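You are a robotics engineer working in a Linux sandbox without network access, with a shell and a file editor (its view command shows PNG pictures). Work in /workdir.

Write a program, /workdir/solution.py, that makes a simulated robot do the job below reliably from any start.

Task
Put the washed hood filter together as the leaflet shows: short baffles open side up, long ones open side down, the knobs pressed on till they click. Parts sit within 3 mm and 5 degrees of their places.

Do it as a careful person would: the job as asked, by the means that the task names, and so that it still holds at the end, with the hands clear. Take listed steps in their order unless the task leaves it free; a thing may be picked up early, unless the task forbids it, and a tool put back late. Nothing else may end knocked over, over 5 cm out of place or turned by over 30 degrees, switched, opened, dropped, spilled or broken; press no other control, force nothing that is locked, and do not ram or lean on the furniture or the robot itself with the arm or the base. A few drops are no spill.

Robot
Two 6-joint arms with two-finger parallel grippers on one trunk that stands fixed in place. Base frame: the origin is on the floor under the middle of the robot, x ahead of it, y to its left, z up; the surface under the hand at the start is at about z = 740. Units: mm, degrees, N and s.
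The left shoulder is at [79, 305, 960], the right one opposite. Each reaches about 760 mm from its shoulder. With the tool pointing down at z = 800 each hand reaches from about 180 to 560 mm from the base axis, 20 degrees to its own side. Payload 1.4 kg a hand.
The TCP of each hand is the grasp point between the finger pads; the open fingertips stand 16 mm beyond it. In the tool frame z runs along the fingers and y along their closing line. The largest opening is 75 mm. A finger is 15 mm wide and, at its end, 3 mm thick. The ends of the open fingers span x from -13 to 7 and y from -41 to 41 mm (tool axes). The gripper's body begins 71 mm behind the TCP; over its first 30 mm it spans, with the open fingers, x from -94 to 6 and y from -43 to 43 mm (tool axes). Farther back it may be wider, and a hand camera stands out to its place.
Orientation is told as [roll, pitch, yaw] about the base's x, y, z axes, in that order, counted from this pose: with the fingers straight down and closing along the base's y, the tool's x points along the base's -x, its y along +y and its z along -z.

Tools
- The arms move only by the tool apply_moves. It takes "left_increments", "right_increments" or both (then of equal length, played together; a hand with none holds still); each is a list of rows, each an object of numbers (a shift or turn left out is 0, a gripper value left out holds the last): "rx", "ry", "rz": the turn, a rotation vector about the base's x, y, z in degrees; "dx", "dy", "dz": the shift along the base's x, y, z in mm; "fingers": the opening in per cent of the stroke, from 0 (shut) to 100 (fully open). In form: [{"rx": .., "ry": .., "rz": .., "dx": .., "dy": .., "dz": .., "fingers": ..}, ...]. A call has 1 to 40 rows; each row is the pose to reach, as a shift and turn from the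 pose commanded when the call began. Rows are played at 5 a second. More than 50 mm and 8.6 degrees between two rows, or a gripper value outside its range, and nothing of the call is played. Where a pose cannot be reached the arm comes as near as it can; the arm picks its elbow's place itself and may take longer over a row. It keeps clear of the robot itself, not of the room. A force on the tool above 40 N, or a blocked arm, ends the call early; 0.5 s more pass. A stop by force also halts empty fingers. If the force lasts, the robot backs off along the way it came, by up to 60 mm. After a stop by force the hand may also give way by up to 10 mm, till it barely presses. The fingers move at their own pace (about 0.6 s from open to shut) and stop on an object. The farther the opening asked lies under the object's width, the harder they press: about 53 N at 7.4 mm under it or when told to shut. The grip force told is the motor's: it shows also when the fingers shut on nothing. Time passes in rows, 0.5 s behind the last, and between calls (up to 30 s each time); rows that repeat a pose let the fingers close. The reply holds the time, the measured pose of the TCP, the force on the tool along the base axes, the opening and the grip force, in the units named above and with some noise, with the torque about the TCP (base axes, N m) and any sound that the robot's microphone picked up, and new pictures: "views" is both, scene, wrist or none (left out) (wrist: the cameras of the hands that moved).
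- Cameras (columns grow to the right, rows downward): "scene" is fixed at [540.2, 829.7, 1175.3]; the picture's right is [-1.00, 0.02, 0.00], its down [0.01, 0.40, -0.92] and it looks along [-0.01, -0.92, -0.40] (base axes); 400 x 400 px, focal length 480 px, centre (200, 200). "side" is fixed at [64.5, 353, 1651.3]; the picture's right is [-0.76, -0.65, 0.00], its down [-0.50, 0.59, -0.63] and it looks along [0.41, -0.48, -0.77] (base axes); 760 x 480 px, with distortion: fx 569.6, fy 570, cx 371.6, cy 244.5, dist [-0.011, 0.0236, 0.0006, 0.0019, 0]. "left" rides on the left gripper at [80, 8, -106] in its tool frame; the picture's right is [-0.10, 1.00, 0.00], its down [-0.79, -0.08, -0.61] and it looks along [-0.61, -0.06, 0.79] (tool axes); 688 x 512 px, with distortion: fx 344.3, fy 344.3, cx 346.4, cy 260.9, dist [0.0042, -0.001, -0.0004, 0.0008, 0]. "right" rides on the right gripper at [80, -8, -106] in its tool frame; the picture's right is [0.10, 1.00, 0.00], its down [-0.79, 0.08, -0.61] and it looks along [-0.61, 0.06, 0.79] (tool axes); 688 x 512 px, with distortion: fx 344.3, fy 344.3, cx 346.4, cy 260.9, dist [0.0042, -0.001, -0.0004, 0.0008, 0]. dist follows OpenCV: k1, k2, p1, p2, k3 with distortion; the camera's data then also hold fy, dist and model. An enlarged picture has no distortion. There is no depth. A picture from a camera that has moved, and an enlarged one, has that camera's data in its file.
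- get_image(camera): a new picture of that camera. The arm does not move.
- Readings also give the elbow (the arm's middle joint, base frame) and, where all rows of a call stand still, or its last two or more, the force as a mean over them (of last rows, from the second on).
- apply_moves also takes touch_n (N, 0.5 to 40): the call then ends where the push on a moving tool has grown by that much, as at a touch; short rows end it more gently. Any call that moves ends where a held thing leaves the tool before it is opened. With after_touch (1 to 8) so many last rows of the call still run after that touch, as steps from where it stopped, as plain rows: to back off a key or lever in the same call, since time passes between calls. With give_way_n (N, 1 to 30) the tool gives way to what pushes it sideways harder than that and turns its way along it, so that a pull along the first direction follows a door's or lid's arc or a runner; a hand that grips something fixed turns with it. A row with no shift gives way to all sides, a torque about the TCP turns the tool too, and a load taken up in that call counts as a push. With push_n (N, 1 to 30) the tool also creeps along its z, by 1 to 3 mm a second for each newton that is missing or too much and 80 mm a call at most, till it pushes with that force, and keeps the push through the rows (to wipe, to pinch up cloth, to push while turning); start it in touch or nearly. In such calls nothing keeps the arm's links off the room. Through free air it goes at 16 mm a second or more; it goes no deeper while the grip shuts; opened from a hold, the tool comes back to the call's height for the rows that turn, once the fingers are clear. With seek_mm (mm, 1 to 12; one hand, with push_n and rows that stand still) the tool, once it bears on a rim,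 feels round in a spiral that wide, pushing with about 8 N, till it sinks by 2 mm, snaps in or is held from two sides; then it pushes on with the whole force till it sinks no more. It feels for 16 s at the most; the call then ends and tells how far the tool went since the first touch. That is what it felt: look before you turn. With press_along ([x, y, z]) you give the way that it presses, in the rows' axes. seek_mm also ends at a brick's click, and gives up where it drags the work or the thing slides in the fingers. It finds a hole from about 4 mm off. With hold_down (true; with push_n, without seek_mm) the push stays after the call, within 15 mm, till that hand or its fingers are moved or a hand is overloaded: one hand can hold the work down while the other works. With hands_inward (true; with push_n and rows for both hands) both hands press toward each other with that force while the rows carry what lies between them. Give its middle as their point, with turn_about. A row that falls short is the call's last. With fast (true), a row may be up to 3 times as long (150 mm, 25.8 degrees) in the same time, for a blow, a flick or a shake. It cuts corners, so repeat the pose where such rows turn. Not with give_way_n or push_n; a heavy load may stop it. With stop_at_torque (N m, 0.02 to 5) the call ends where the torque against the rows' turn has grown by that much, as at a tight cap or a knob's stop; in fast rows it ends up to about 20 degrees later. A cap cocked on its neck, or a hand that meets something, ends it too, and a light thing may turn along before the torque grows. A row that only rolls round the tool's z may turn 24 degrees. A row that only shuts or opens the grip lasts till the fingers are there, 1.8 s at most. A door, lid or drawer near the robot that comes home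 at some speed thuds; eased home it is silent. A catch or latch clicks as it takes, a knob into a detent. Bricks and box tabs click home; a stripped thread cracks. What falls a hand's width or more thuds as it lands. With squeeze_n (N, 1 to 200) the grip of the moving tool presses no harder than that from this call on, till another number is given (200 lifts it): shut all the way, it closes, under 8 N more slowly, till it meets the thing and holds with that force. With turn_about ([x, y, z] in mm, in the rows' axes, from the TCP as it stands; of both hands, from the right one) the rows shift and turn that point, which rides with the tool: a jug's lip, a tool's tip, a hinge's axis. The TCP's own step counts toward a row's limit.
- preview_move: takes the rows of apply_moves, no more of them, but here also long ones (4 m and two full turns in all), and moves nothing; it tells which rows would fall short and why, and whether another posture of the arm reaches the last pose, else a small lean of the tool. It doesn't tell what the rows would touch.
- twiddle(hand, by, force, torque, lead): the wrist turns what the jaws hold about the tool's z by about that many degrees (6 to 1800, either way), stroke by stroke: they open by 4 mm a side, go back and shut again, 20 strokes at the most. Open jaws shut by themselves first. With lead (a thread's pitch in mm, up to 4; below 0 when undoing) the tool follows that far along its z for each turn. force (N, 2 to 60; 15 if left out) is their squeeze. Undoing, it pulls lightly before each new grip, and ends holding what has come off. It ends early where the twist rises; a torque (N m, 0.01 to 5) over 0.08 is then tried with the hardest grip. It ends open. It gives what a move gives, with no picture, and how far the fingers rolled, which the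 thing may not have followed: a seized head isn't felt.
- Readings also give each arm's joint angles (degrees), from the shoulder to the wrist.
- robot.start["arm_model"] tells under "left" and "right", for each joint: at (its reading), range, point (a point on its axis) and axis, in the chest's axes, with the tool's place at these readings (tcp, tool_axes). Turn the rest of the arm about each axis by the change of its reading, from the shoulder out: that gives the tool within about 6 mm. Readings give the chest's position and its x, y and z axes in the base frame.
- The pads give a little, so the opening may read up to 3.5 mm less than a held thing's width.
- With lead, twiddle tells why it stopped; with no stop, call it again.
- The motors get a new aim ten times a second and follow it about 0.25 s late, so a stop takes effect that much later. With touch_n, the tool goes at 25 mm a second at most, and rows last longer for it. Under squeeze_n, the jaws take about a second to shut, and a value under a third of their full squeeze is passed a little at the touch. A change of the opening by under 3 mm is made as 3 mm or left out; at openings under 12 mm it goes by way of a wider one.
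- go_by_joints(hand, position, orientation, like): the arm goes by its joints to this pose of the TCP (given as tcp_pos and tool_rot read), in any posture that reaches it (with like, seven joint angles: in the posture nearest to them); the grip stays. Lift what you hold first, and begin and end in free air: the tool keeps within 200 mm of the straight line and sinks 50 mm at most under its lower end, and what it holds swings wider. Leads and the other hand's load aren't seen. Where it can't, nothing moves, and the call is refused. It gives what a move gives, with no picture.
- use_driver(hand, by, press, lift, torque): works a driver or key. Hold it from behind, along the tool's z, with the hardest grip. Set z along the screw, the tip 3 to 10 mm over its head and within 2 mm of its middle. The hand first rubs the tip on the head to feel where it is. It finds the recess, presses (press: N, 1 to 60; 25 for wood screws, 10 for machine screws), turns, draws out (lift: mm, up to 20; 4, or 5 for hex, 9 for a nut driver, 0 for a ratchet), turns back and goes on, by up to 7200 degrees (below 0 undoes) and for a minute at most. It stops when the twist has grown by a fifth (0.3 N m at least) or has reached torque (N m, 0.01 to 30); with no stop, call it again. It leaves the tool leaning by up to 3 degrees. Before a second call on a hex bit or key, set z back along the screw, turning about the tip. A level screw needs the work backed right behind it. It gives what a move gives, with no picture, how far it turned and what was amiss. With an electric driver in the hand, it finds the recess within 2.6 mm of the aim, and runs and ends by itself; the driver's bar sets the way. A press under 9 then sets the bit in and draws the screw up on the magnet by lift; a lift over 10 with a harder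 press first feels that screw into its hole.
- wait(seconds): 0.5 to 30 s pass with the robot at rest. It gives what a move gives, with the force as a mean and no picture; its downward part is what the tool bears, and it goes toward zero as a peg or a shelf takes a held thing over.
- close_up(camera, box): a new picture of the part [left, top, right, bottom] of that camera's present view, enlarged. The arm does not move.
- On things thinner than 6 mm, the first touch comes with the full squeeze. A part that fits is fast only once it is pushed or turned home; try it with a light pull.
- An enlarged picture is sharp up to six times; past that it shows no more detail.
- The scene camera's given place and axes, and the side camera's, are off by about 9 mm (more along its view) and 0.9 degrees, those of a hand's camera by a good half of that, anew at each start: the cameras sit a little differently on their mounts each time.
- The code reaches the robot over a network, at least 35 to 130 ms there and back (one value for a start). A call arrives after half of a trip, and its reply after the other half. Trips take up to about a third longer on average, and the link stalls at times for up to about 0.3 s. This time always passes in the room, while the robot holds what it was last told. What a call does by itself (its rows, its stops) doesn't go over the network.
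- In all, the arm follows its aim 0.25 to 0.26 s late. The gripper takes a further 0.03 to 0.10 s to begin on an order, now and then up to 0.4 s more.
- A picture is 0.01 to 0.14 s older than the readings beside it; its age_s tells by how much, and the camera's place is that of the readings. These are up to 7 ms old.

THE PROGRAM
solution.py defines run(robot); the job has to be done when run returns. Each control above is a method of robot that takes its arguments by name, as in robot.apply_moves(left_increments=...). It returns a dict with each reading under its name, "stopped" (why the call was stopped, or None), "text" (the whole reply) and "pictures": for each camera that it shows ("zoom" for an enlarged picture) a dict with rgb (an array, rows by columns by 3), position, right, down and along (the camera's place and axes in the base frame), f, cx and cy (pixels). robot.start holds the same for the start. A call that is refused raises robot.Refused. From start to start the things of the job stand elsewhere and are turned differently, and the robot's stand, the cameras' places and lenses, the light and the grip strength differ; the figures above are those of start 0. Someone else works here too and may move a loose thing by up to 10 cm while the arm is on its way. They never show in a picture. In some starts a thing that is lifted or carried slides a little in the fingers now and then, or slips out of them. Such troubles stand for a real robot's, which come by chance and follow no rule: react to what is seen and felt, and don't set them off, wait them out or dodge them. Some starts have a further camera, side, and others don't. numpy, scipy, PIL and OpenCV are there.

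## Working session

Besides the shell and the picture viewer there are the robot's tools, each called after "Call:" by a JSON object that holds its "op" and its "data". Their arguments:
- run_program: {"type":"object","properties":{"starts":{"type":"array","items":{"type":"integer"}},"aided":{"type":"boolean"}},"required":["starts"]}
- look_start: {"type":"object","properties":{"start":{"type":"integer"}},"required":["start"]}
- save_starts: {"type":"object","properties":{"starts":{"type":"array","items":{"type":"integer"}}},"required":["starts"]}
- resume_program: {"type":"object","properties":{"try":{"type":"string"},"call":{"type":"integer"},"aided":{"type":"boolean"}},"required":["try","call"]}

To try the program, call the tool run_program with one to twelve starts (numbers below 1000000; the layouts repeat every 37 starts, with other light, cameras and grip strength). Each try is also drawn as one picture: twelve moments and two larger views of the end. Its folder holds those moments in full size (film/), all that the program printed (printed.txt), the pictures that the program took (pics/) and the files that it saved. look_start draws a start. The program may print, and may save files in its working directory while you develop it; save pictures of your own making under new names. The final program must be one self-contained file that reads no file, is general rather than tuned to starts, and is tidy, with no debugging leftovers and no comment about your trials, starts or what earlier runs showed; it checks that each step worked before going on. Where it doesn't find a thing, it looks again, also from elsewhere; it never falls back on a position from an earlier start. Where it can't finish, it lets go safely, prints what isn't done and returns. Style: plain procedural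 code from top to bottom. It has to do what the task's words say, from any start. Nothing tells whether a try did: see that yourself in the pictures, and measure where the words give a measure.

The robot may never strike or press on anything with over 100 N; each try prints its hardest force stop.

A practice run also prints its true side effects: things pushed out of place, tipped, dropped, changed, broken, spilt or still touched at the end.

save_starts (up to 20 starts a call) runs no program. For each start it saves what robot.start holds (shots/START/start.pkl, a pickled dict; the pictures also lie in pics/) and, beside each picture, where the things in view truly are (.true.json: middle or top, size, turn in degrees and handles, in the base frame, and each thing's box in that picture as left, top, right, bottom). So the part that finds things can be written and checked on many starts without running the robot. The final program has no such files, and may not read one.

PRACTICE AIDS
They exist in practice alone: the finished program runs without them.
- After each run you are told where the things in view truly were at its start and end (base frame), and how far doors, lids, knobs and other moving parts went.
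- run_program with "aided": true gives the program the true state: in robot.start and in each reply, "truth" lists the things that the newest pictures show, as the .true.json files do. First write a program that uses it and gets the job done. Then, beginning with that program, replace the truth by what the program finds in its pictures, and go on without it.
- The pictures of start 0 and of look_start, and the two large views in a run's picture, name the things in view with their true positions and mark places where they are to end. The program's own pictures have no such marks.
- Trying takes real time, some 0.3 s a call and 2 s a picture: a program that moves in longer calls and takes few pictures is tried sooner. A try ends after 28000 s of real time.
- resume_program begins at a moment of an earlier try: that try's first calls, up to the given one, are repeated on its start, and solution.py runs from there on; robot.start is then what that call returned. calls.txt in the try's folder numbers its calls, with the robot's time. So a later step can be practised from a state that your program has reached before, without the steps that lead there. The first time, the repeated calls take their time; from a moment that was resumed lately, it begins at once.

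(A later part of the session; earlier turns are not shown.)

```bash
cd /workdir; ls; ls dev src; wc -l src/*.py; cat dev/build.sh dev/mk.sh dev/e.sh; cat dev/extra.py
```

```text
dev
pics
runs
shots
solution.py
src
start0
dev:
__pycache__
ba.py
ba0.py
base.py
bl.py
bl2.py
build.sh
cases
dbg.py
dim.py
ds.py
e.sh
e1.py
e2.py
ed.py
ev.pkl
ev.py
ev0.py
ev1.pkl
ev1.py
ev2.py
ev3.py
ev4.py
ev5.py
ev6.py
exp_press.py
exp_seek.py
extra.py
extra_search.py
fa.py
fing.py
fits.pkl
fits2.pkl
fm.py
fr.py
fr2.py
fric.py
fric2.py
fric3.py
held.py
k1.py
k2.py
k3.py
k4.py
k5.py
k6.py
ke.py
kin.py
lag.py
lag2.py
lag3.py
lag4.py
lag5.py
lay.py
m.png
m2.png
m3.png
m_bar.png
m_knob.png
m_long.png
m_short.png
main.py
main_015.py
mk.sh
old_main.py
pm.py
pm2.py
prof.py
pv.py
rows.py
src_010
src_017
summ.py
t1.py
t2.py
t3.py
t4.py
t5.py
t6.py
t7.py
t8.py
t9.py
tr.py
vis.py
wrap.py

src:
a_geometry.py
b_vision.py
b_w_find.py
c_motion.py
d_job.py
  271 src/a_geometry.py
  412 src/b_vision.py
  173 src/b_w_find.py
  333 src/c_motion.py
  356 src/d_job.py
 1545 total
#!/bin/bash
cd /workdir/src; cat a_*.py b_*.py c_*.py d_*.py > /workdir/dev/main.py 2>/dev/null
#!/bin/bash
# dev solution.py = main + wrapper
/workdir/dev/build.sh
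{ cat /workdir/dev/main.py; cat <<'X'

_run = run
class _Mod:
    def __getattr__(s, k):
        try: return globals()[k]
        except KeyError: raise AttributeError(k)
    def __setattr__(s, k, v): globals()[k] = v
def run(robot):
    import sys; sys.path.insert(0, '/workdir/dev'); import wrap
    wrap.go(_Mod(), robot, _run)
X
cat /workdir/dev/extra.py 2>/dev/null; } > /workdir/solution.py
#!/bin/bash
cd /workdir/dev; PYTHONPATH=/workdir/dev:$PYTHONPATH python - && ./mk.sh && python -c "import main"
DROP=dict(short=.3,long=.3,bar=.5,knob=.4); SEED=1
_search=search
def search(job,thing,near,*a):
    job.searches=getattr(job,'searches',0)+1
    if job.searches>30: raise SystemError('too many searches')
    job.views=0
    r=_search(job,thing,near,*a); job.views=-999
    return r
_look_at=look_at
def look_at(job,*a,**k):
    job.views=getattr(job,'views',-999)+1
    if job.views>7: raise SystemError('search too long')
    return _look_at(job,*a,**k)
```

```bash
cd /workdir; cat src/a_geometry.py; cat src/c_motion.py
```

```text
"""Puts the hood filter together: short baffles, long baffles, clamp bars, knobs.

The hand cameras fit edge models of the frame and the parts. A Kalman filter turns these fits into
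the poses of the things and into a correction of each arm's readings. Parts that one arm cannot
carry all the way are set down where the other arm reaches them. Units: mm, degrees, N.
"""
from types import SimpleNamespace as Record

import cv2
import numpy as np
from numpy.linalg import inv, norm
from scipy.spatial import ConvexHull

HANDS = ("left", "right")
SIDE = {"left": 1, "right": -1}
OTHER = {"left": "right", "right": "left"}
REST_Z = 744.0      # things on the trays and on the mat stand at this height
PITCH = 52.06       # from one baffle to the next
STUD_X, STUD_Y = 88.7, 132.2
WEB = {"short": 0, "long": 11.45}   # the height at which a baffle's flat side begins


# ---------------------------------------------------------------- poses

def pose(shift=(0, 0, 0), turn=(0, 0, 0)):
    T = np.eye(4)
    T[:3, :3] = cv2.Rodrigues(np.radians(np.asarray(turn, float)))[0]
    T[:3, 3] = shift
    return T


def spin(x=0, y=0, z=0):
    return pose(turn=(x, y, z))


def twist(d):
    return pose(d[:3], d[3:])


def turn_of(R):
    return np.degrees(cv2.Rodrigues(np.ascontiguousarray(R[:3, :3]))[0].ravel())


def between(A, B):
    """Shift and turn from A to B, in the axes of A."""
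    D = inv(A) @ B
    return np.r_[D[:3, 3], turn_of(D)]


def apply(T, points):
    return np.asarray(points, float) @ T[:3, :3].T + T[:3, 3]


def raised(T, height):
    return pose((0, 0, height)) @ T


def heading(T):
    return np.degrees(np.arctan2(T[1, 0], T[0, 0]))


def leaning(lean):
    """The tool pointing down, its fingers leaning toward +x and closing along y."""
    return spin(y=180 - lean)


# ---------------------------------------------------------------- shapes

def solid(points):
    """A convex body: its corners, its face planes, and its edges with the two face normals."""
    hull = ConvexHull(points)
    eq = hull.equations
    edges = [np.r_[hull.points[np.delete(corners, k)].ravel(), eq[i, :3], eq[j, :3]]
             for i, corners in enumerate(hull.simplices) for k, j in enumerate(hull.neighbors[i])
             if j > i and eq[i, :3] @ eq[j, :3] < 0.99999]
    planes = eq[np.unique(np.round(eq, 4) + 0.0, axis=0, return_index=True)[1]]
    return Record(points=hull.points[hull.vertices], planes=planes, edges=np.array(edges))


def block(*layers):
    return solid([(x, y, z) for x0, x1, y0, y1, z in layers for x in (x0, x1) for y in (y0, y1)])


def box(x0, x1, y0, y1, z0, z1):
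    return block((x0, x1, y0, y1, z0), (x0, x1, y0, y1, z1))


def circle(radius, z):
    a = np.arange(24) * np.pi / 12
    return np.c_[radius * np.cos(a), radius * np.sin(a), np.full(24, z)]


def lathe(T, *rings):
    return solid(apply(T, np.vstack([circle(radius, z) for radius, z in rings])))


def hole(x, radius, z):
    """The edges round the top of a hole."""
    a = circle(radius, z) + (x, 0, 0)
    b = np.roll(a, 1, axis=0)
    return np.c_[a, b, np.tile((0, 0, 1), (24, 1)), ((x, 0, z) - (a + b) / 2) / radius]


def depth_in(solids, points):
    """How deep each point lies in the nearest body; below zero outside."""
    return np.max([-(points @ s.planes[:, :3].T + s.planes[:, 3]).max(1) for s in solids], axis=0)


def shape(solids, step, more_edges=(), shows=lambda points: True):
    """Bodies together with points spread along their outer edges."""
    edges = np.vstack([s.edges for s in solids] + list(more_edges))
    length = norm(edges[:, 3:6] - edges[:, :3], axis=1)
    count = np.ceil(length / step).astype(int)
    part = np.concatenate([(np.arange(n) + 0.5) / n for n in count])[:, None]
    edges, length, count = (np.repeat(a, count, axis=0) for a in (edges, length, count))
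    run, n1, n2 = edges[:, 3:6] - edges[:, :3], edges[:, 6:9], edges[:, 9:]
    points = edges[:, :3] + part * run
    keep = (depth_in(solids, points + 0.2 * n1 - 0.1 * n2) < 0) & (depth_in(solids, points + 0.2 * n2 - 0.1 * n1) < 0)
    keep &= shows(points)
    corners = np.vstack([s.points for s in solids])
    return Record(solids=solids, points=points[keep], along=(run / length[:, None])[keep], n1=n1[keep], n2=n2[keep],
                  weight=np.minimum(1, length / count / (0.7 * step))[keep], corners=corners, high=corners.max(0))


def frame_shape():
    solids = []
    for s in (-1, 1):
        rail = (-79.4, 79.4, s * 121.8, s * 142)
        wall = (s * 97.3, s * 100.5, -122.1, 122.1)
        solids += [block((*rail, 0), (*rail, 14.8), (-79.4, 79.4, s * 123.7, s * 140.3, 18.3)),
                   block((*wall, 0), (*wall, 16), (s * 98, s * 99.8, -122.1, 122.1, 19.2)),
                   box(s * 64.1, s * 98, -122.1, 122.1, 0, 3.5),
                   box(s * 81.3, s * 98, -122.1, 122.1, 1, 7.2)]
        for t in (-1, 1):
            solids += [box(s * 79.4, s * 100.5, t * 122.1, t * 142, 0, 22.7),
                       lathe(pose((s * STUD_X, t * STUD_Y, 0)), (2.95, 20), (2.95, 37), (1.95, 38))]
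        for y in PITCH * np.arange(-1.5, 2):
            tooth = (s * 66.1, s * 81.1, y - 8.2, y + 8.2)
            seat = (s * 81.7, s * 97.5, y - 14.3, y + 14.3)
            solids += [block((*tooth, 1), (*tooth, 11.1), (s * 66.1, s * 81.1, y - 5.4, y + 5.4, 16)),
                       block((*seat, 2), (*seat, 17.1), (s * 82.7, s * 96, y - 11.9, y + 11.9, 21))]
    return shape(solids, 4)


def channel(half, web):
    """A baffle of this half length. A thin wall shows one edge."""
    solids = [box(-half, half, s * 15.5, s * 16.85, 0, 12.85) for s in (-1, 1)]
    solids.append(box(-half, half, -15.5, 15.5, web, web + 1.4))
    return shape(solids, 3, shows=lambda points: np.abs(np.abs(points[:, 1]) - 15.5) > 0.01)


def bar_shape():
    solids = [box(-141, 141, -8.85, 8.85, 0, 5.5),
              lathe(pose((0, 0, 33.5), (0, 90, 0)), (2.8, -41), (2.8, 41))]
    solids += [lathe(pose((x, 0, 0)), (2.8, 4), (2.8, 29.5)) for x in (-45, 45)]
    return shape(solids, 3, [hole(x, 4, 5.5) for x in (-STUD_Y, STUD_Y)])


def finger_solids(width):
    """The outer ends of the fingers, in the tool's axes."""
    corners = [(6, 0, 16), (-6.5, 0, 16), (6, 1.9, 16), (-6.5, 1.9, 16),
               (6.5, 1.8, -40), (6.5, 15.4, -40), (-54.8, 1.8, -40), (-54.8, 1.9, -40)]
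    return [solid([(x, s * (width / 2 + y), z) for x, y, z in corners]) for s in (-1, 1)]


def hand_solids(width):
    """A generous outline of the gripper, in the tool's axes."""
    corners = [(7, 0, 16), (-8, 0, 16), (7, 3, 16), (-8, 3, 16),
               (7, 0, -71), (7, 28, -71), (-94, 0, -71), (-94, 10, -71)]
    fingers = [solid([(x, s * (width / 2 + y), z) for x, y, z in corners]) for s in (-1, 1)]
    return fingers + [box(-94, 8, -55, 55, -105, -60), box(-80, -8, -36, 36, -240, -100)]


# Loose parts have their origin in the middle of their foot and their length along x.
SHAPES = {
    "frame": frame_shape(),
    "short": channel(80, WEB["short"]),
    "long": channel(95.5, WEB["long"]),
    "bar": bar_shape(),
    "knob": shape([lathe(pose(), (8.75, 0), (8.75, 10.7)),
                   lathe(pose(), (8.75, 9.7), (10.3, 11.2), (11, 13), (11, 17.8), (5, 19.8))], 2),
}

# Where the parts belong, in the frame's axes and in the order of the leaflet.
PLACES = {
    "short": [pose((0, k * PITCH, 3.5)) for k in range(-2, 3)],
    "long": [pose((0, (k + 0.5) * PITCH, 9.6)) for k in range(-2, 2)],
    "bar": [pose((s * STUD_X, 0, 22.7), (0, 0, 90)) for s in (-1, 1)],
    "knob": [pose((s * STUD_X, t * STUD_Y, 28.2)) for s in (-1, 1) for t in (-1, 1)],
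}

# The turns by which a fallen part comes to lie on its side or its back.
TIPPED = {
    "frame": [],
    "short": [spin(x=roll) for roll in (-90, 90, 180)],
    "long": [spin(x=roll) for roll in (-90, 90, 180)],
    "bar": [spin(x=roll) for roll in (-102, 102)],
    "knob": [spin(z=yaw) @ spin(y=79) for yaw in range(0, 360, 30)] + [spin(y=180)],
}


def lying(kind, turn):
    """The pose of a part that is turned like this and rests on the origin."""
    corners = apply(turn, SHAPES[kind].corners)
    return pose((*-(corners.min(0) + corners.max(0))[:2] / 2, -corners[:, 2].min())) @ turn


# ---------------------------------------------------------------- the arms

LINKS = np.array([(0, 0, 0), (20, 0, 0), (0, 0, 264), (245, 0, 60), (74, 0, 0), (0, 0, 0)], float)
AXES = np.array([(0, 0, 1), (0, 1, 0), (0, 1, 0), (0, 1, 0), (0, 0, 1), (1, 0, 0)], float)
FLANGE = pose((166.4, 0, -44), (0, 90, 0))
FOREARM, FOREARM_BEND = np.hypot(245, 60), np.degrees(np.arctan2(245, 60))
LOWEST = np.array([-140, -88, 16 - FOREARM_BEND, -88, -88, -118])
HIGHEST = np.array([140, 118, 85, 88, 88, 118])
MASSES = [(1.4, (0, 0, 132)), (1.0, (122, 0, 30)), (0.45, (37, 0, 0)), (0.4, (35, 0, 0)), (0.8, (70, 0, 0))]
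FRICTION = np.array([0.1, 0.38, 0.15, 0.1, 0.17, 0.16])   # a joint trails its command by this much
STIFFNESS = np.radians([80, 80, 80, 40, 10, 10])          # N m for each degree that it trails


def shoulder(hand):
    return np.array([60, 300 * SIDE[hand], 960.0])


def links(hand, q):
    frames = [pose(shoulder(hand))]
    for link, axis, angle in zip(LINKS, AXES, q):
        frames.append(frames[-1] @ pose(link, axis * angle))
    return frames[1:]


def forward(hand, q):
    return links(hand, q)[-1] @ FLANGE


def joints_for(hand, T, straightest=np.cos(np.radians(16))):
    """The joint angles for a tool pose. Out of reach, the arm stretches toward it as far as it may."""
    wrist = T @ inv(FLANGE)
    x, y, z = wrist[:3, 3] - shoulder(hand)
    base = np.arctan2(y, x)
    R = spin(z=-np.degrees(base)) @ wrist
    pitch = np.arctan2(-R[2, 0], R[0, 0])
    out, up = np.hypot(x, y) - 20 - 74 * np.cos(pitch), z + 74 * np.sin(pitch)
    bend = np.arccos(np.clip((out ** 2 + up ** 2 - 264 ** 2 - FOREARM ** 2) / (528 * FOREARM), -1, straightest))
    upper = np.arctan2(out, up) - np.arctan2(FOREARM * np.sin(bend), 264 + FOREARM * np.cos(bend))
    elbow = bend - np.radians(FOREARM_BEND)
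    return np.degrees([base, upper, elbow, pitch - upper - elbow,
                       np.arcsin(np.clip(R[1, 0], -1, 1)), np.arctan2(-R[1, 2], R[1, 1])])


def gravity_torques(hand, q):
    frames = links(hand, q)
    torques, mass, moment = np.zeros(6), 0, np.zeros(3)
    for j in range(5, 0, -1):
        kg, centre = MASSES[j - 1]
        mass, moment = mass + kg, moment + kg * apply(frames[j], centre)
        arm, axis = moment - mass * frames[j][:3, 3], frames[j][:3, :3] @ AXES[j]
        torques[j] = 0.0098 * (axis[1] * arm[0] - axis[0] * arm[1])
    return torques


def yielding(hand, q, force):
    """How far the soft joints give way while the tool exerts this force."""
    tip = forward(hand, q)[:3, 3]
    torques = [np.cross(tip - T[:3, 3], force) @ T[:3, :3] @ axis for T, axis in zip(links(hand, q), AXES)]
    return np.array(torques) / 1000 / STIFFNESS


def read_tool(reply, hand):
    roll, pitch, yaw = reply[hand + "_tool_rot"]
    return pose(reply[hand + "_tcp_pos"], (0, 0, yaw)) @ spin(y=pitch) @ spin(x=roll) @ leaning(0)


# ---------------------------------------------------------------- moving

BODY = hand_solids(75)[2:] + [solid(apply(pose((86, 0, -114), (0, -37, 0)), box(-14, 14, -22, 22, -14, 14).points))]
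BODY_POINTS = np.vstack([s.points for s in BODY])
BALLS = np.array([(0, 0, -15, 45), (-45, 0, -80, 65), (-44, 0, -160, 55), (-44, 0, -230, 50), (80, 0, -110, 40)])
TIP_POINTS = np.array([(x, y, 16) for x in (-6.5, 6.5) for y in (-20, 20)])


def row_for(start, T, opening):
    names = ("dx", "dy", "dz", "rx", "ry", "rz")
    row = dict(zip(names, map(float, np.r_[T[:3, 3] - start[:3, 3], turn_of(T @ inv(start))])))
    return row if opening is None else dict(row, fingers=opening / 0.75)


def send(job, hand, rows):
    job.reply = listen(job, job.robot.apply_moves(**{hand + "_increments": rows}))
    if job.reply["stopped"]:
        job.arms[hand].command, job.arms[hand].slack = joints(job, hand), 0
    return not job.reply["stopped"]


def move(job, hand, poses, opening=None, force=None):
    """Goes through these true poses. False if it was stopped.

    Each joint's command leads it by its friction (slack) and by what else it was last seen to trail (trim).
    With a force, the command lies so far beyond the poses that the tool exerts that force on what it touches.
    """
    arm = job.arms[hand]
    if force is None:
        arm.trim = np.clip(arm.command - arm.slack - joints(job, hand), -1.8, 1.8)
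    path = [arm.command - arm.slack - arm.trim]
    for T in poses:
        q = aim(job, hand, T)
        q = np.clip(q if force is None else q + yielding(hand, q, force), LOWEST, HIGHEST)
        way = [forward(hand, p) for p in np.linspace(path[-1], q, 5)]
        steps = np.array([between(A, B) for A, B in zip(way, way[1:])])
        count = 4 * max(norm(steps[:, :3], axis=1).max() / 32, norm(steps[:, 3:], axis=1).max() / 5.8)
        path += list(np.linspace(path[-1], q, int(count) + 2)[1:])
    for first in range(1, len(path), 40):
        start, rows = forward(hand, arm.command), []
        for before, q in zip(path[first - 1:], path[first:first + 40]):
            arm.slack = np.clip(arm.slack + 4 * (q - before), -FRICTION, FRICTION)
            arm.command = q + arm.slack + arm.trim
            rows.append(row_for(start, forward(hand, arm.command), opening))
        if not send(job, hand, rows):
            return False
    return True


def bear_down(job, hand, newtons):
    """Presses straight down where the tool is; with no newtons, takes all pressure off."""
    move(job, hand, [tool(job, hand)], force=(0, 0, -newtons))


def straight(A, B, step=10):
    d = between(A, B)
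    count = int(norm(d[:3]) / step) + 1
    return [A @ twist(d * (i + 1) / count) for i in range(count)]


def settle(job, hand, T, tolerance, tries=4):
    """Moves straight to T and corrects until the readings agree. False if it was stopped."""
    for _ in range(tries):
        off = between(T, tool(job, hand))
        size = norm(off * (1, 1, 1, 1.5, 1.5, 1.5))
        if size < tolerance:
            break
        if not move(job, hand, straight(tool(job, hand), T @ twist(off * min(0.4, 0.7 / size)))):
            return False
    return True


def set_fingers(job, hand, opening):
    send(job, hand, [{"fingers": opening / 0.75}] * 2)


def held_by(job, hand):
    return next((thing for thing in known(job) if thing.holder == hand), None)


def drawn_back(T, distance):
    return T @ pose((0, 0, -distance))


def at_safe_height(job, hand, T):
    """T, raised until the hand and its load pass over the frame and all that stands on it."""
    thing, points = held_by(job, hand), [BODY_POINTS, TIP_POINTS]
    if thing:
        points.append(apply(thing.pose, thing.form.corners))
    safe = REST_Z + 60 + 22 * any(other.kind == "bar" and other.holder == "frame" for other in job.things)
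    return raised(T, max(0, safe - apply(T, np.vstack(points))[:, 2].min()))


def travel(job, hand, T, opening=None):
    """Goes up, over everything on the table, and down to T. There, in free air, the trim begins anew."""
    arm, start = job.arms[hand], tool(job, hand)
    over = [at_safe_height(job, hand, P) for P in (start, T)]
    way = [at_safe_height(job, hand, tool(job, hand, q)) for q in np.linspace(*(aim(job, hand, P) for P in over), 5)]
    move(job, hand, straight(start, over[0], 25) + way + straight(over[1], T, 20), opening)
    arm.command, arm.trim = joints(job, hand) + arm.slack, 0


def park(job, hand):
    T = pose((300, 380 * SIDE[hand], 930)) @ leaning(10)
    if norm(between(tool(job, hand), T)) > 90:
        travel(job, hand, T)


# ---------------------------------------------------------------- choosing poses

def clearance(q):
    return np.minimum(q - LOWEST, HIGHEST - q)


def strain(job, hand, T):
    """How near a pose takes an arm to the ends of its joints; infinite beyond them."""
    if clearance(joints_for(hand, T)).min() < -6:
        return np.inf
    margin = clearance(aim(job, hand, T))
    return np.sum((12 / margin) ** 2) if margin.min() > 2.5 else np.inf


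def within_reach(job, thing, T):
    """The pose T of a held part, tilted as little as need be for the arm to reach it, and no lower."""
    for lean in sorted(range(-14, 15), key=abs):
        P = pose(T[:3, 3], lean * job.frame.pose[:3, 1]) @ pose(-T[:3, 3]) @ T
        P = raised(P, apply(T, thing.form.corners)[:, 2].min() - apply(P, thing.form.corners)[:, 2].min())
        if clearance(aim(job, thing.holder, P @ inv(thing.pose))).min() > 0.5:
            return P
    return T


def tool_for(job, thing, T):
    return within_reach(job, thing, T) @ inv(thing.pose)


def obstacles(job, but, T):
    """Points on the other things near T."""
    points = np.vstack([apply(where(job, thing), thing.form.points) for thing in known(job) if thing is not but])
    distance = norm(points - T[:3, 3], axis=1)
    return np.vstack([points[:1], points[::2][distance[::2] < 90], points[::5][distance[::5] < 260]])


def crowding(T, points, fingers):
    """A price for how close the gripper at T comes to the table and to these points."""
    local = apply(inv(T), points)
    room = min(apply(T, BODY_POINTS)[:, 2].min() - REST_Z - 6, -depth_in(BODY, local).max())
    return (np.inf if room < 3 else (6 / room) ** 2) + 6 * np.clip(depth_in(fingers, local).max() + 1, 0, 5)


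def gap(A, B):
    """About how far apart two grippers are."""
    a, b = apply(A, BALLS[:, :3]), apply(B, BALLS[:, :3])
    return (norm(a[:, None] - b, axis=2) - BALLS[:, 3] - BALLS[:, 3:]).min()


def view_pose(job, hand, point, distance, facing=0.3):
    """A pose from which the hand's camera sees the point clear of the fingers and of the other hand.

    The hand faces straight ahead (0), away from its shoulder (1), or in between.
    """
    x, y, _ = point - shoulder(hand)
    options, other = [], tool(job, OTHER[hand])
    for lean in range(-20, 45, 5):
        for more in (0, 40, 80, 130):
            for share in (facing, 1):
                T = spin(z=share * np.degrees(np.arctan2(y, x))) @ leaning(lean)
                T[:3, 3] = point - apply(T @ job.arms[hand].mount, (distance + more) * np.array([0, -0.29, 0.96]))
                T = at_safe_height(job, hand, T)
                price = min(strain(job, hand, T), 99 - lean) + (lean + 20) / 30 + more / 20 + 3 * share
                options.append((price + max(0, 45 - gap(T, other)), T))
    return min(options, key=lambda option: option[0])[1]


PICK_GAP = {"short": 20.5, "long": 17, "bar": 22, "knob": 20}   # how much wider than a part the fingers come down
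FREE_GAP = {"short": 11.5, "long": 8, "bar": 14, "knob": 14}    # and how much wider they open to let go


def tip_depth(lean):
    """How far the fingers' lowest corner lies under the TCP."""
    return 16 * np.cos(np.radians(lean)) + 6.5 * np.abs(np.sin(np.radians(lean)))


def pinch(price, width, point, roll, lean, depth):
    """A grasp, in a part's axes, whose fingertips reach this deep beyond the point."""
    return Record(price=price, width=width, pose=drawn_back(pose(point, (roll, 0, 0)) @ leaning(lean), 16 - depth))


def grasps(kind):
    """The ways to hold a part that lies the right way up."""
    if kind == "knob":
        return [pinch(0.03 * abs(lean - 20), 22, (0, 0, 14), 0, lean, 9) for lean in (10, 20, 30, 38, 44, 49, 54)]
    if kind == "bar":
        return [pinch((roll / 50) ** 2 + abs(lean - 10) / 25 + abs(x) / 15, 5.6, (x, 0, 33.5), roll, lean, 9)
                for roll in (-60, -52, -42, -28, 0, 28, 42, 52, 60) for lean in (-20, -5, 10, 25) for x in (-20, 0, 20)]
    sides = [(1.4, -16.2), (1.4, 16.2)] if kind == "short" else [(33.7, 0)]
    return [pinch(abs(lean - 15) / 30 + abs(x + 25) / 30, width,
                  (x - 11 * np.sin(np.radians(lean)), y, 4 + tip_depth(lean)), 0, lean, 16)
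            for lean in (0, 10, 20, 28, 35, 40) for x in (0, -25, -40, -50) for width, y in sides]


def righting_grasps(kind):
    """The ways to hold a part that lies on its side or its back."""
    if kind == "knob":
        return [pinch(1 - depth / 6, 21, (0, 0, 12), 0, lean, depth) for lean in range(-165, 181, 15) for depth in (3, 6)]
    if kind == "bar":
        sides = [(5.5, 0, 2.75, roll, 2) for roll in (-90, 90)]
    else:
        sides = [(12.85, 0, 6.4, roll, 0) for roll in (-90, 90)]
        sides += [(33.7, 0, 7, 180, 0)] if kind == "short" else [(1.4, y, 7, 180, 0) for y in (-16.2, 16.2)]
    return [pinch(abs(lean) / 30, width, (0, y, z), roll, lean, depth)
            for width, y, z, roll, depth in sides for lean in (-15, 0, 15, 30)]


def likenesses(kind):
    """The turns that leave a part looking the same."""
    return [spin(z=angle) for angle in range(0, 360, 15 if kind == "knob" else 180)]


def reaches(job, hand, thing, T, options, spare):
    """For each grasp: the price of holding the part at T, and the best way round for it."""
    points, result = obstacles(job, thing, T), []
    floor = min(REST_Z, apply(T, thing.form.corners)[:, 2].min()) + 1
    swept = {width: [solid(np.vstack([a.points, b.points])) for a, b in zip(finger_solids(width), finger_solids(width + spare))]
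             for width in {grasp.width for grasp in options}}
    for grasp in options:
        best, fingers = (np.inf, T), swept[grasp.width]
        tips = np.vstack([finger.points for finger in fingers])
        for turned in (T @ S for S in likenesses(thing.kind)):
            hold = turned @ grasp.pose
            price = strain(job, hand, hold) if apply(hold, tips)[:, 2].min() > floor else np.inf
            if price < best[0]:
                price = max(price, strain(job, hand, raised(hold, 45))) + crowding(hold, points, fingers)
                best = min(best, (price, turned), key=lambda option: option[0])
        result.append(best)
    return result


def carry_plan(hand, start, options, picks, drops, extra=0):
    """The cheapest grasp with which a hand takes a part at start and sets it down. Extra is paid on top."""
    prices = [grasp.price + pick[0] + drop[0] for grasp, pick, drop in zip(options, picks, drops)]
    i = int(np.argmin(prices))
    return Record(price=prices[i] + extra, hand=hand, width=options[i].width, hold=options[i].pose,
                  grasp=inv(start) @ picks[i][1] @ options[i].pose, start=picks[i][1], goal=drops[i][1])


def rests(job, thing, place):
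    """Free spots where one hand can leave a part for the other."""
    if thing.kind in ("short", "long"):
        spots = [job.frame.pose @ P for P in PLACES[thing.kind] if P is not place and abs(P[1, 3]) < 90]
        others = [other for other in known(job) if other.kind == thing.kind]
    else:
        spots = [bar.home @ pose((x, 0, 0)) for bar in job.things if bar.kind == "bar"
                 for x in ((-60, 0, 60) if thing.kind == "knob" else (0,))]
        others = [other for other in known(job) if other is not job.frame]
    return [T for T in spots if not any(covers(job, other, T[:3, 3]) for other in others if other is not thing)]


def route(job, thing, start, place):
    """The first leg of the cheapest way from start to the place, priced as a whole."""
    options, narrow = grasps(thing.kind), FREE_GAP[thing.kind]
    picks = {hand: reaches(job, hand, thing, start, options, PICK_GAP[thing.kind] - 4) for hand in HANDS}
    drops = {hand: reaches(job, hand, thing, job.frame.pose @ place, options, narrow) for hand in HANDS}
    plans = [carry_plan(hand, start, options, picks[hand], drops[hand]) for hand in HANDS]
    if min(plan.price for plan in plans) > 5:
        for rest in rests(job, thing, place):
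            stops = {hand: reaches(job, hand, thing, rest, options, narrow) for hand in HANDS}
            onward = min(carry_plan(hand, rest, options, stops[hand], drops[hand]).price for hand in HANDS)
            plans += [carry_plan(hand, start, options, picks[hand], stops[hand], 2 + onward) for hand in HANDS]
    return min(plans, key=lambda plan: plan.price)


def righting_plan(job, thing):
    """The cheapest way to set a tipped part down so that it falls upright, or else onto its side."""
    kind, start = thing.kind, where(job, thing)
    options = righting_grasps(kind)
    if kind == "knob":
        turns = [(0, pose())] + [(6, turn) for turn in TIPPED[kind][:-1:2] if start[2, 2] < -0.7]
    else:
        rolls = (100, 115) if start[2, 2] < -0.7 else (15, 30, 45)
        turns = [(roll / 20, spin(x=side * roll)) for roll in rolls for side in (-1, 1)]
    centre = middle(start, thing)
    spots = [(3, pose((*centre[:2], REST_Z), (0, 0, heading(start))))] * (not covers(job, job.frame, centre, 30))
    spots += [(0, other.home) for other in job.things if other.kind == kind
              and not any(covers(job, t, other.home[:3, 3]) for t in known(job) if t is not thing)]
    plans = []
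    for hand in HANDS:
        picks = reaches(job, hand, thing, start, options, FREE_GAP[kind])
        usable = [i for i, pick in enumerate(picks) if pick[0] < np.inf] or [0]
        held, picks = [options[i] for i in usable], [picks[i] for i in usable]
        for price, T in spots:
            for more, turn in turns:
                drops = reaches(job, hand, thing, raised(T, 1) @ lying(kind, turn), held, FREE_GAP[kind] / 2)
                plans.append(carry_plan(hand, start, held, picks, drops, price + more))
    return min(plans, key=lambda plan: plan.price)


def hook_plan(job, thing, start, wall, opening):
    """The cheapest way to reach with the tips of the open fingers behind a wall that lies across start."""
    points, hooks = obstacles(job, thing, start), []
    for hand in HANDS:
        for lean in (20, 30, 36, 42, 46):
            T = start @ pose((wall + 6 + 8 * np.tan(np.radians(lean)), 0, 5)) @ leaning(lean) @ pose((-6.5, 0, -16))
            hooks.append(Record(price=strain(job, hand, T) + crowding(T, points, finger_solids(opening)) + lean / 40,
                                hand=hand, grasp=inv(where(job, thing)) @ T, opening=opening))
    return min(hooks, key=lambda hook: hook.price)


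def drag_plan(job, thing, place):
    """The cheapest way to draw a far baffle nearer and bring it to the place from there."""
    start = max((thing.pose @ spin(z=90) @ S for S in likenesses(thing.kind)), key=lambda T: T[0, 0])
    plan = hook_plan(job, thing, start, -15.5 if thing.kind == "short" else 17, 72)
    pulls = [-distance * np.r_[start[:2, 0], 0] for distance in (40, 70, 100, 130)]
    prices = [route(job, thing, pose(pull) @ thing.pose, place).price + norm(pull) / 60 for pull in pulls]
    plan.price, plan.pull = min(plan.price, 50) + min(prices) + 2, pulls[int(np.argmin(prices))]
    return plan


def frame_drag_plan(job):
    """How to draw the frame a little nearer, by its teeth, where the arms do not reach every stud."""
    def hardest(T):
        return max(min(strain(job, hand, T @ place @ S @ grasp.pose) for hand in HANDS
                       for S in likenesses("knob") for grasp in grasps("knob")[:-1]) for place in PLACES["knob"])

    start = max((job.frame.pose @ S for S in likenesses("frame")), key=lambda T: T[0, 0])
    plan = hook_plan(job, job.frame, start, -66.1, PITCH - 3)
    drawn = norm((job.frame.pose - job.frame.home)[:2, 3])
    distance = min((d for d in (0, 10, 20, 30) if d == 0 or d + drawn < 31),
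                   key=lambda d: min(hardest(start @ pose((5 - d, 0, 0))), 100 - d) + (d + 5 * (d > 0)) / 5)
    plan.pull = -distance * np.r_[start[:2, 0], 0]
    return plan
```

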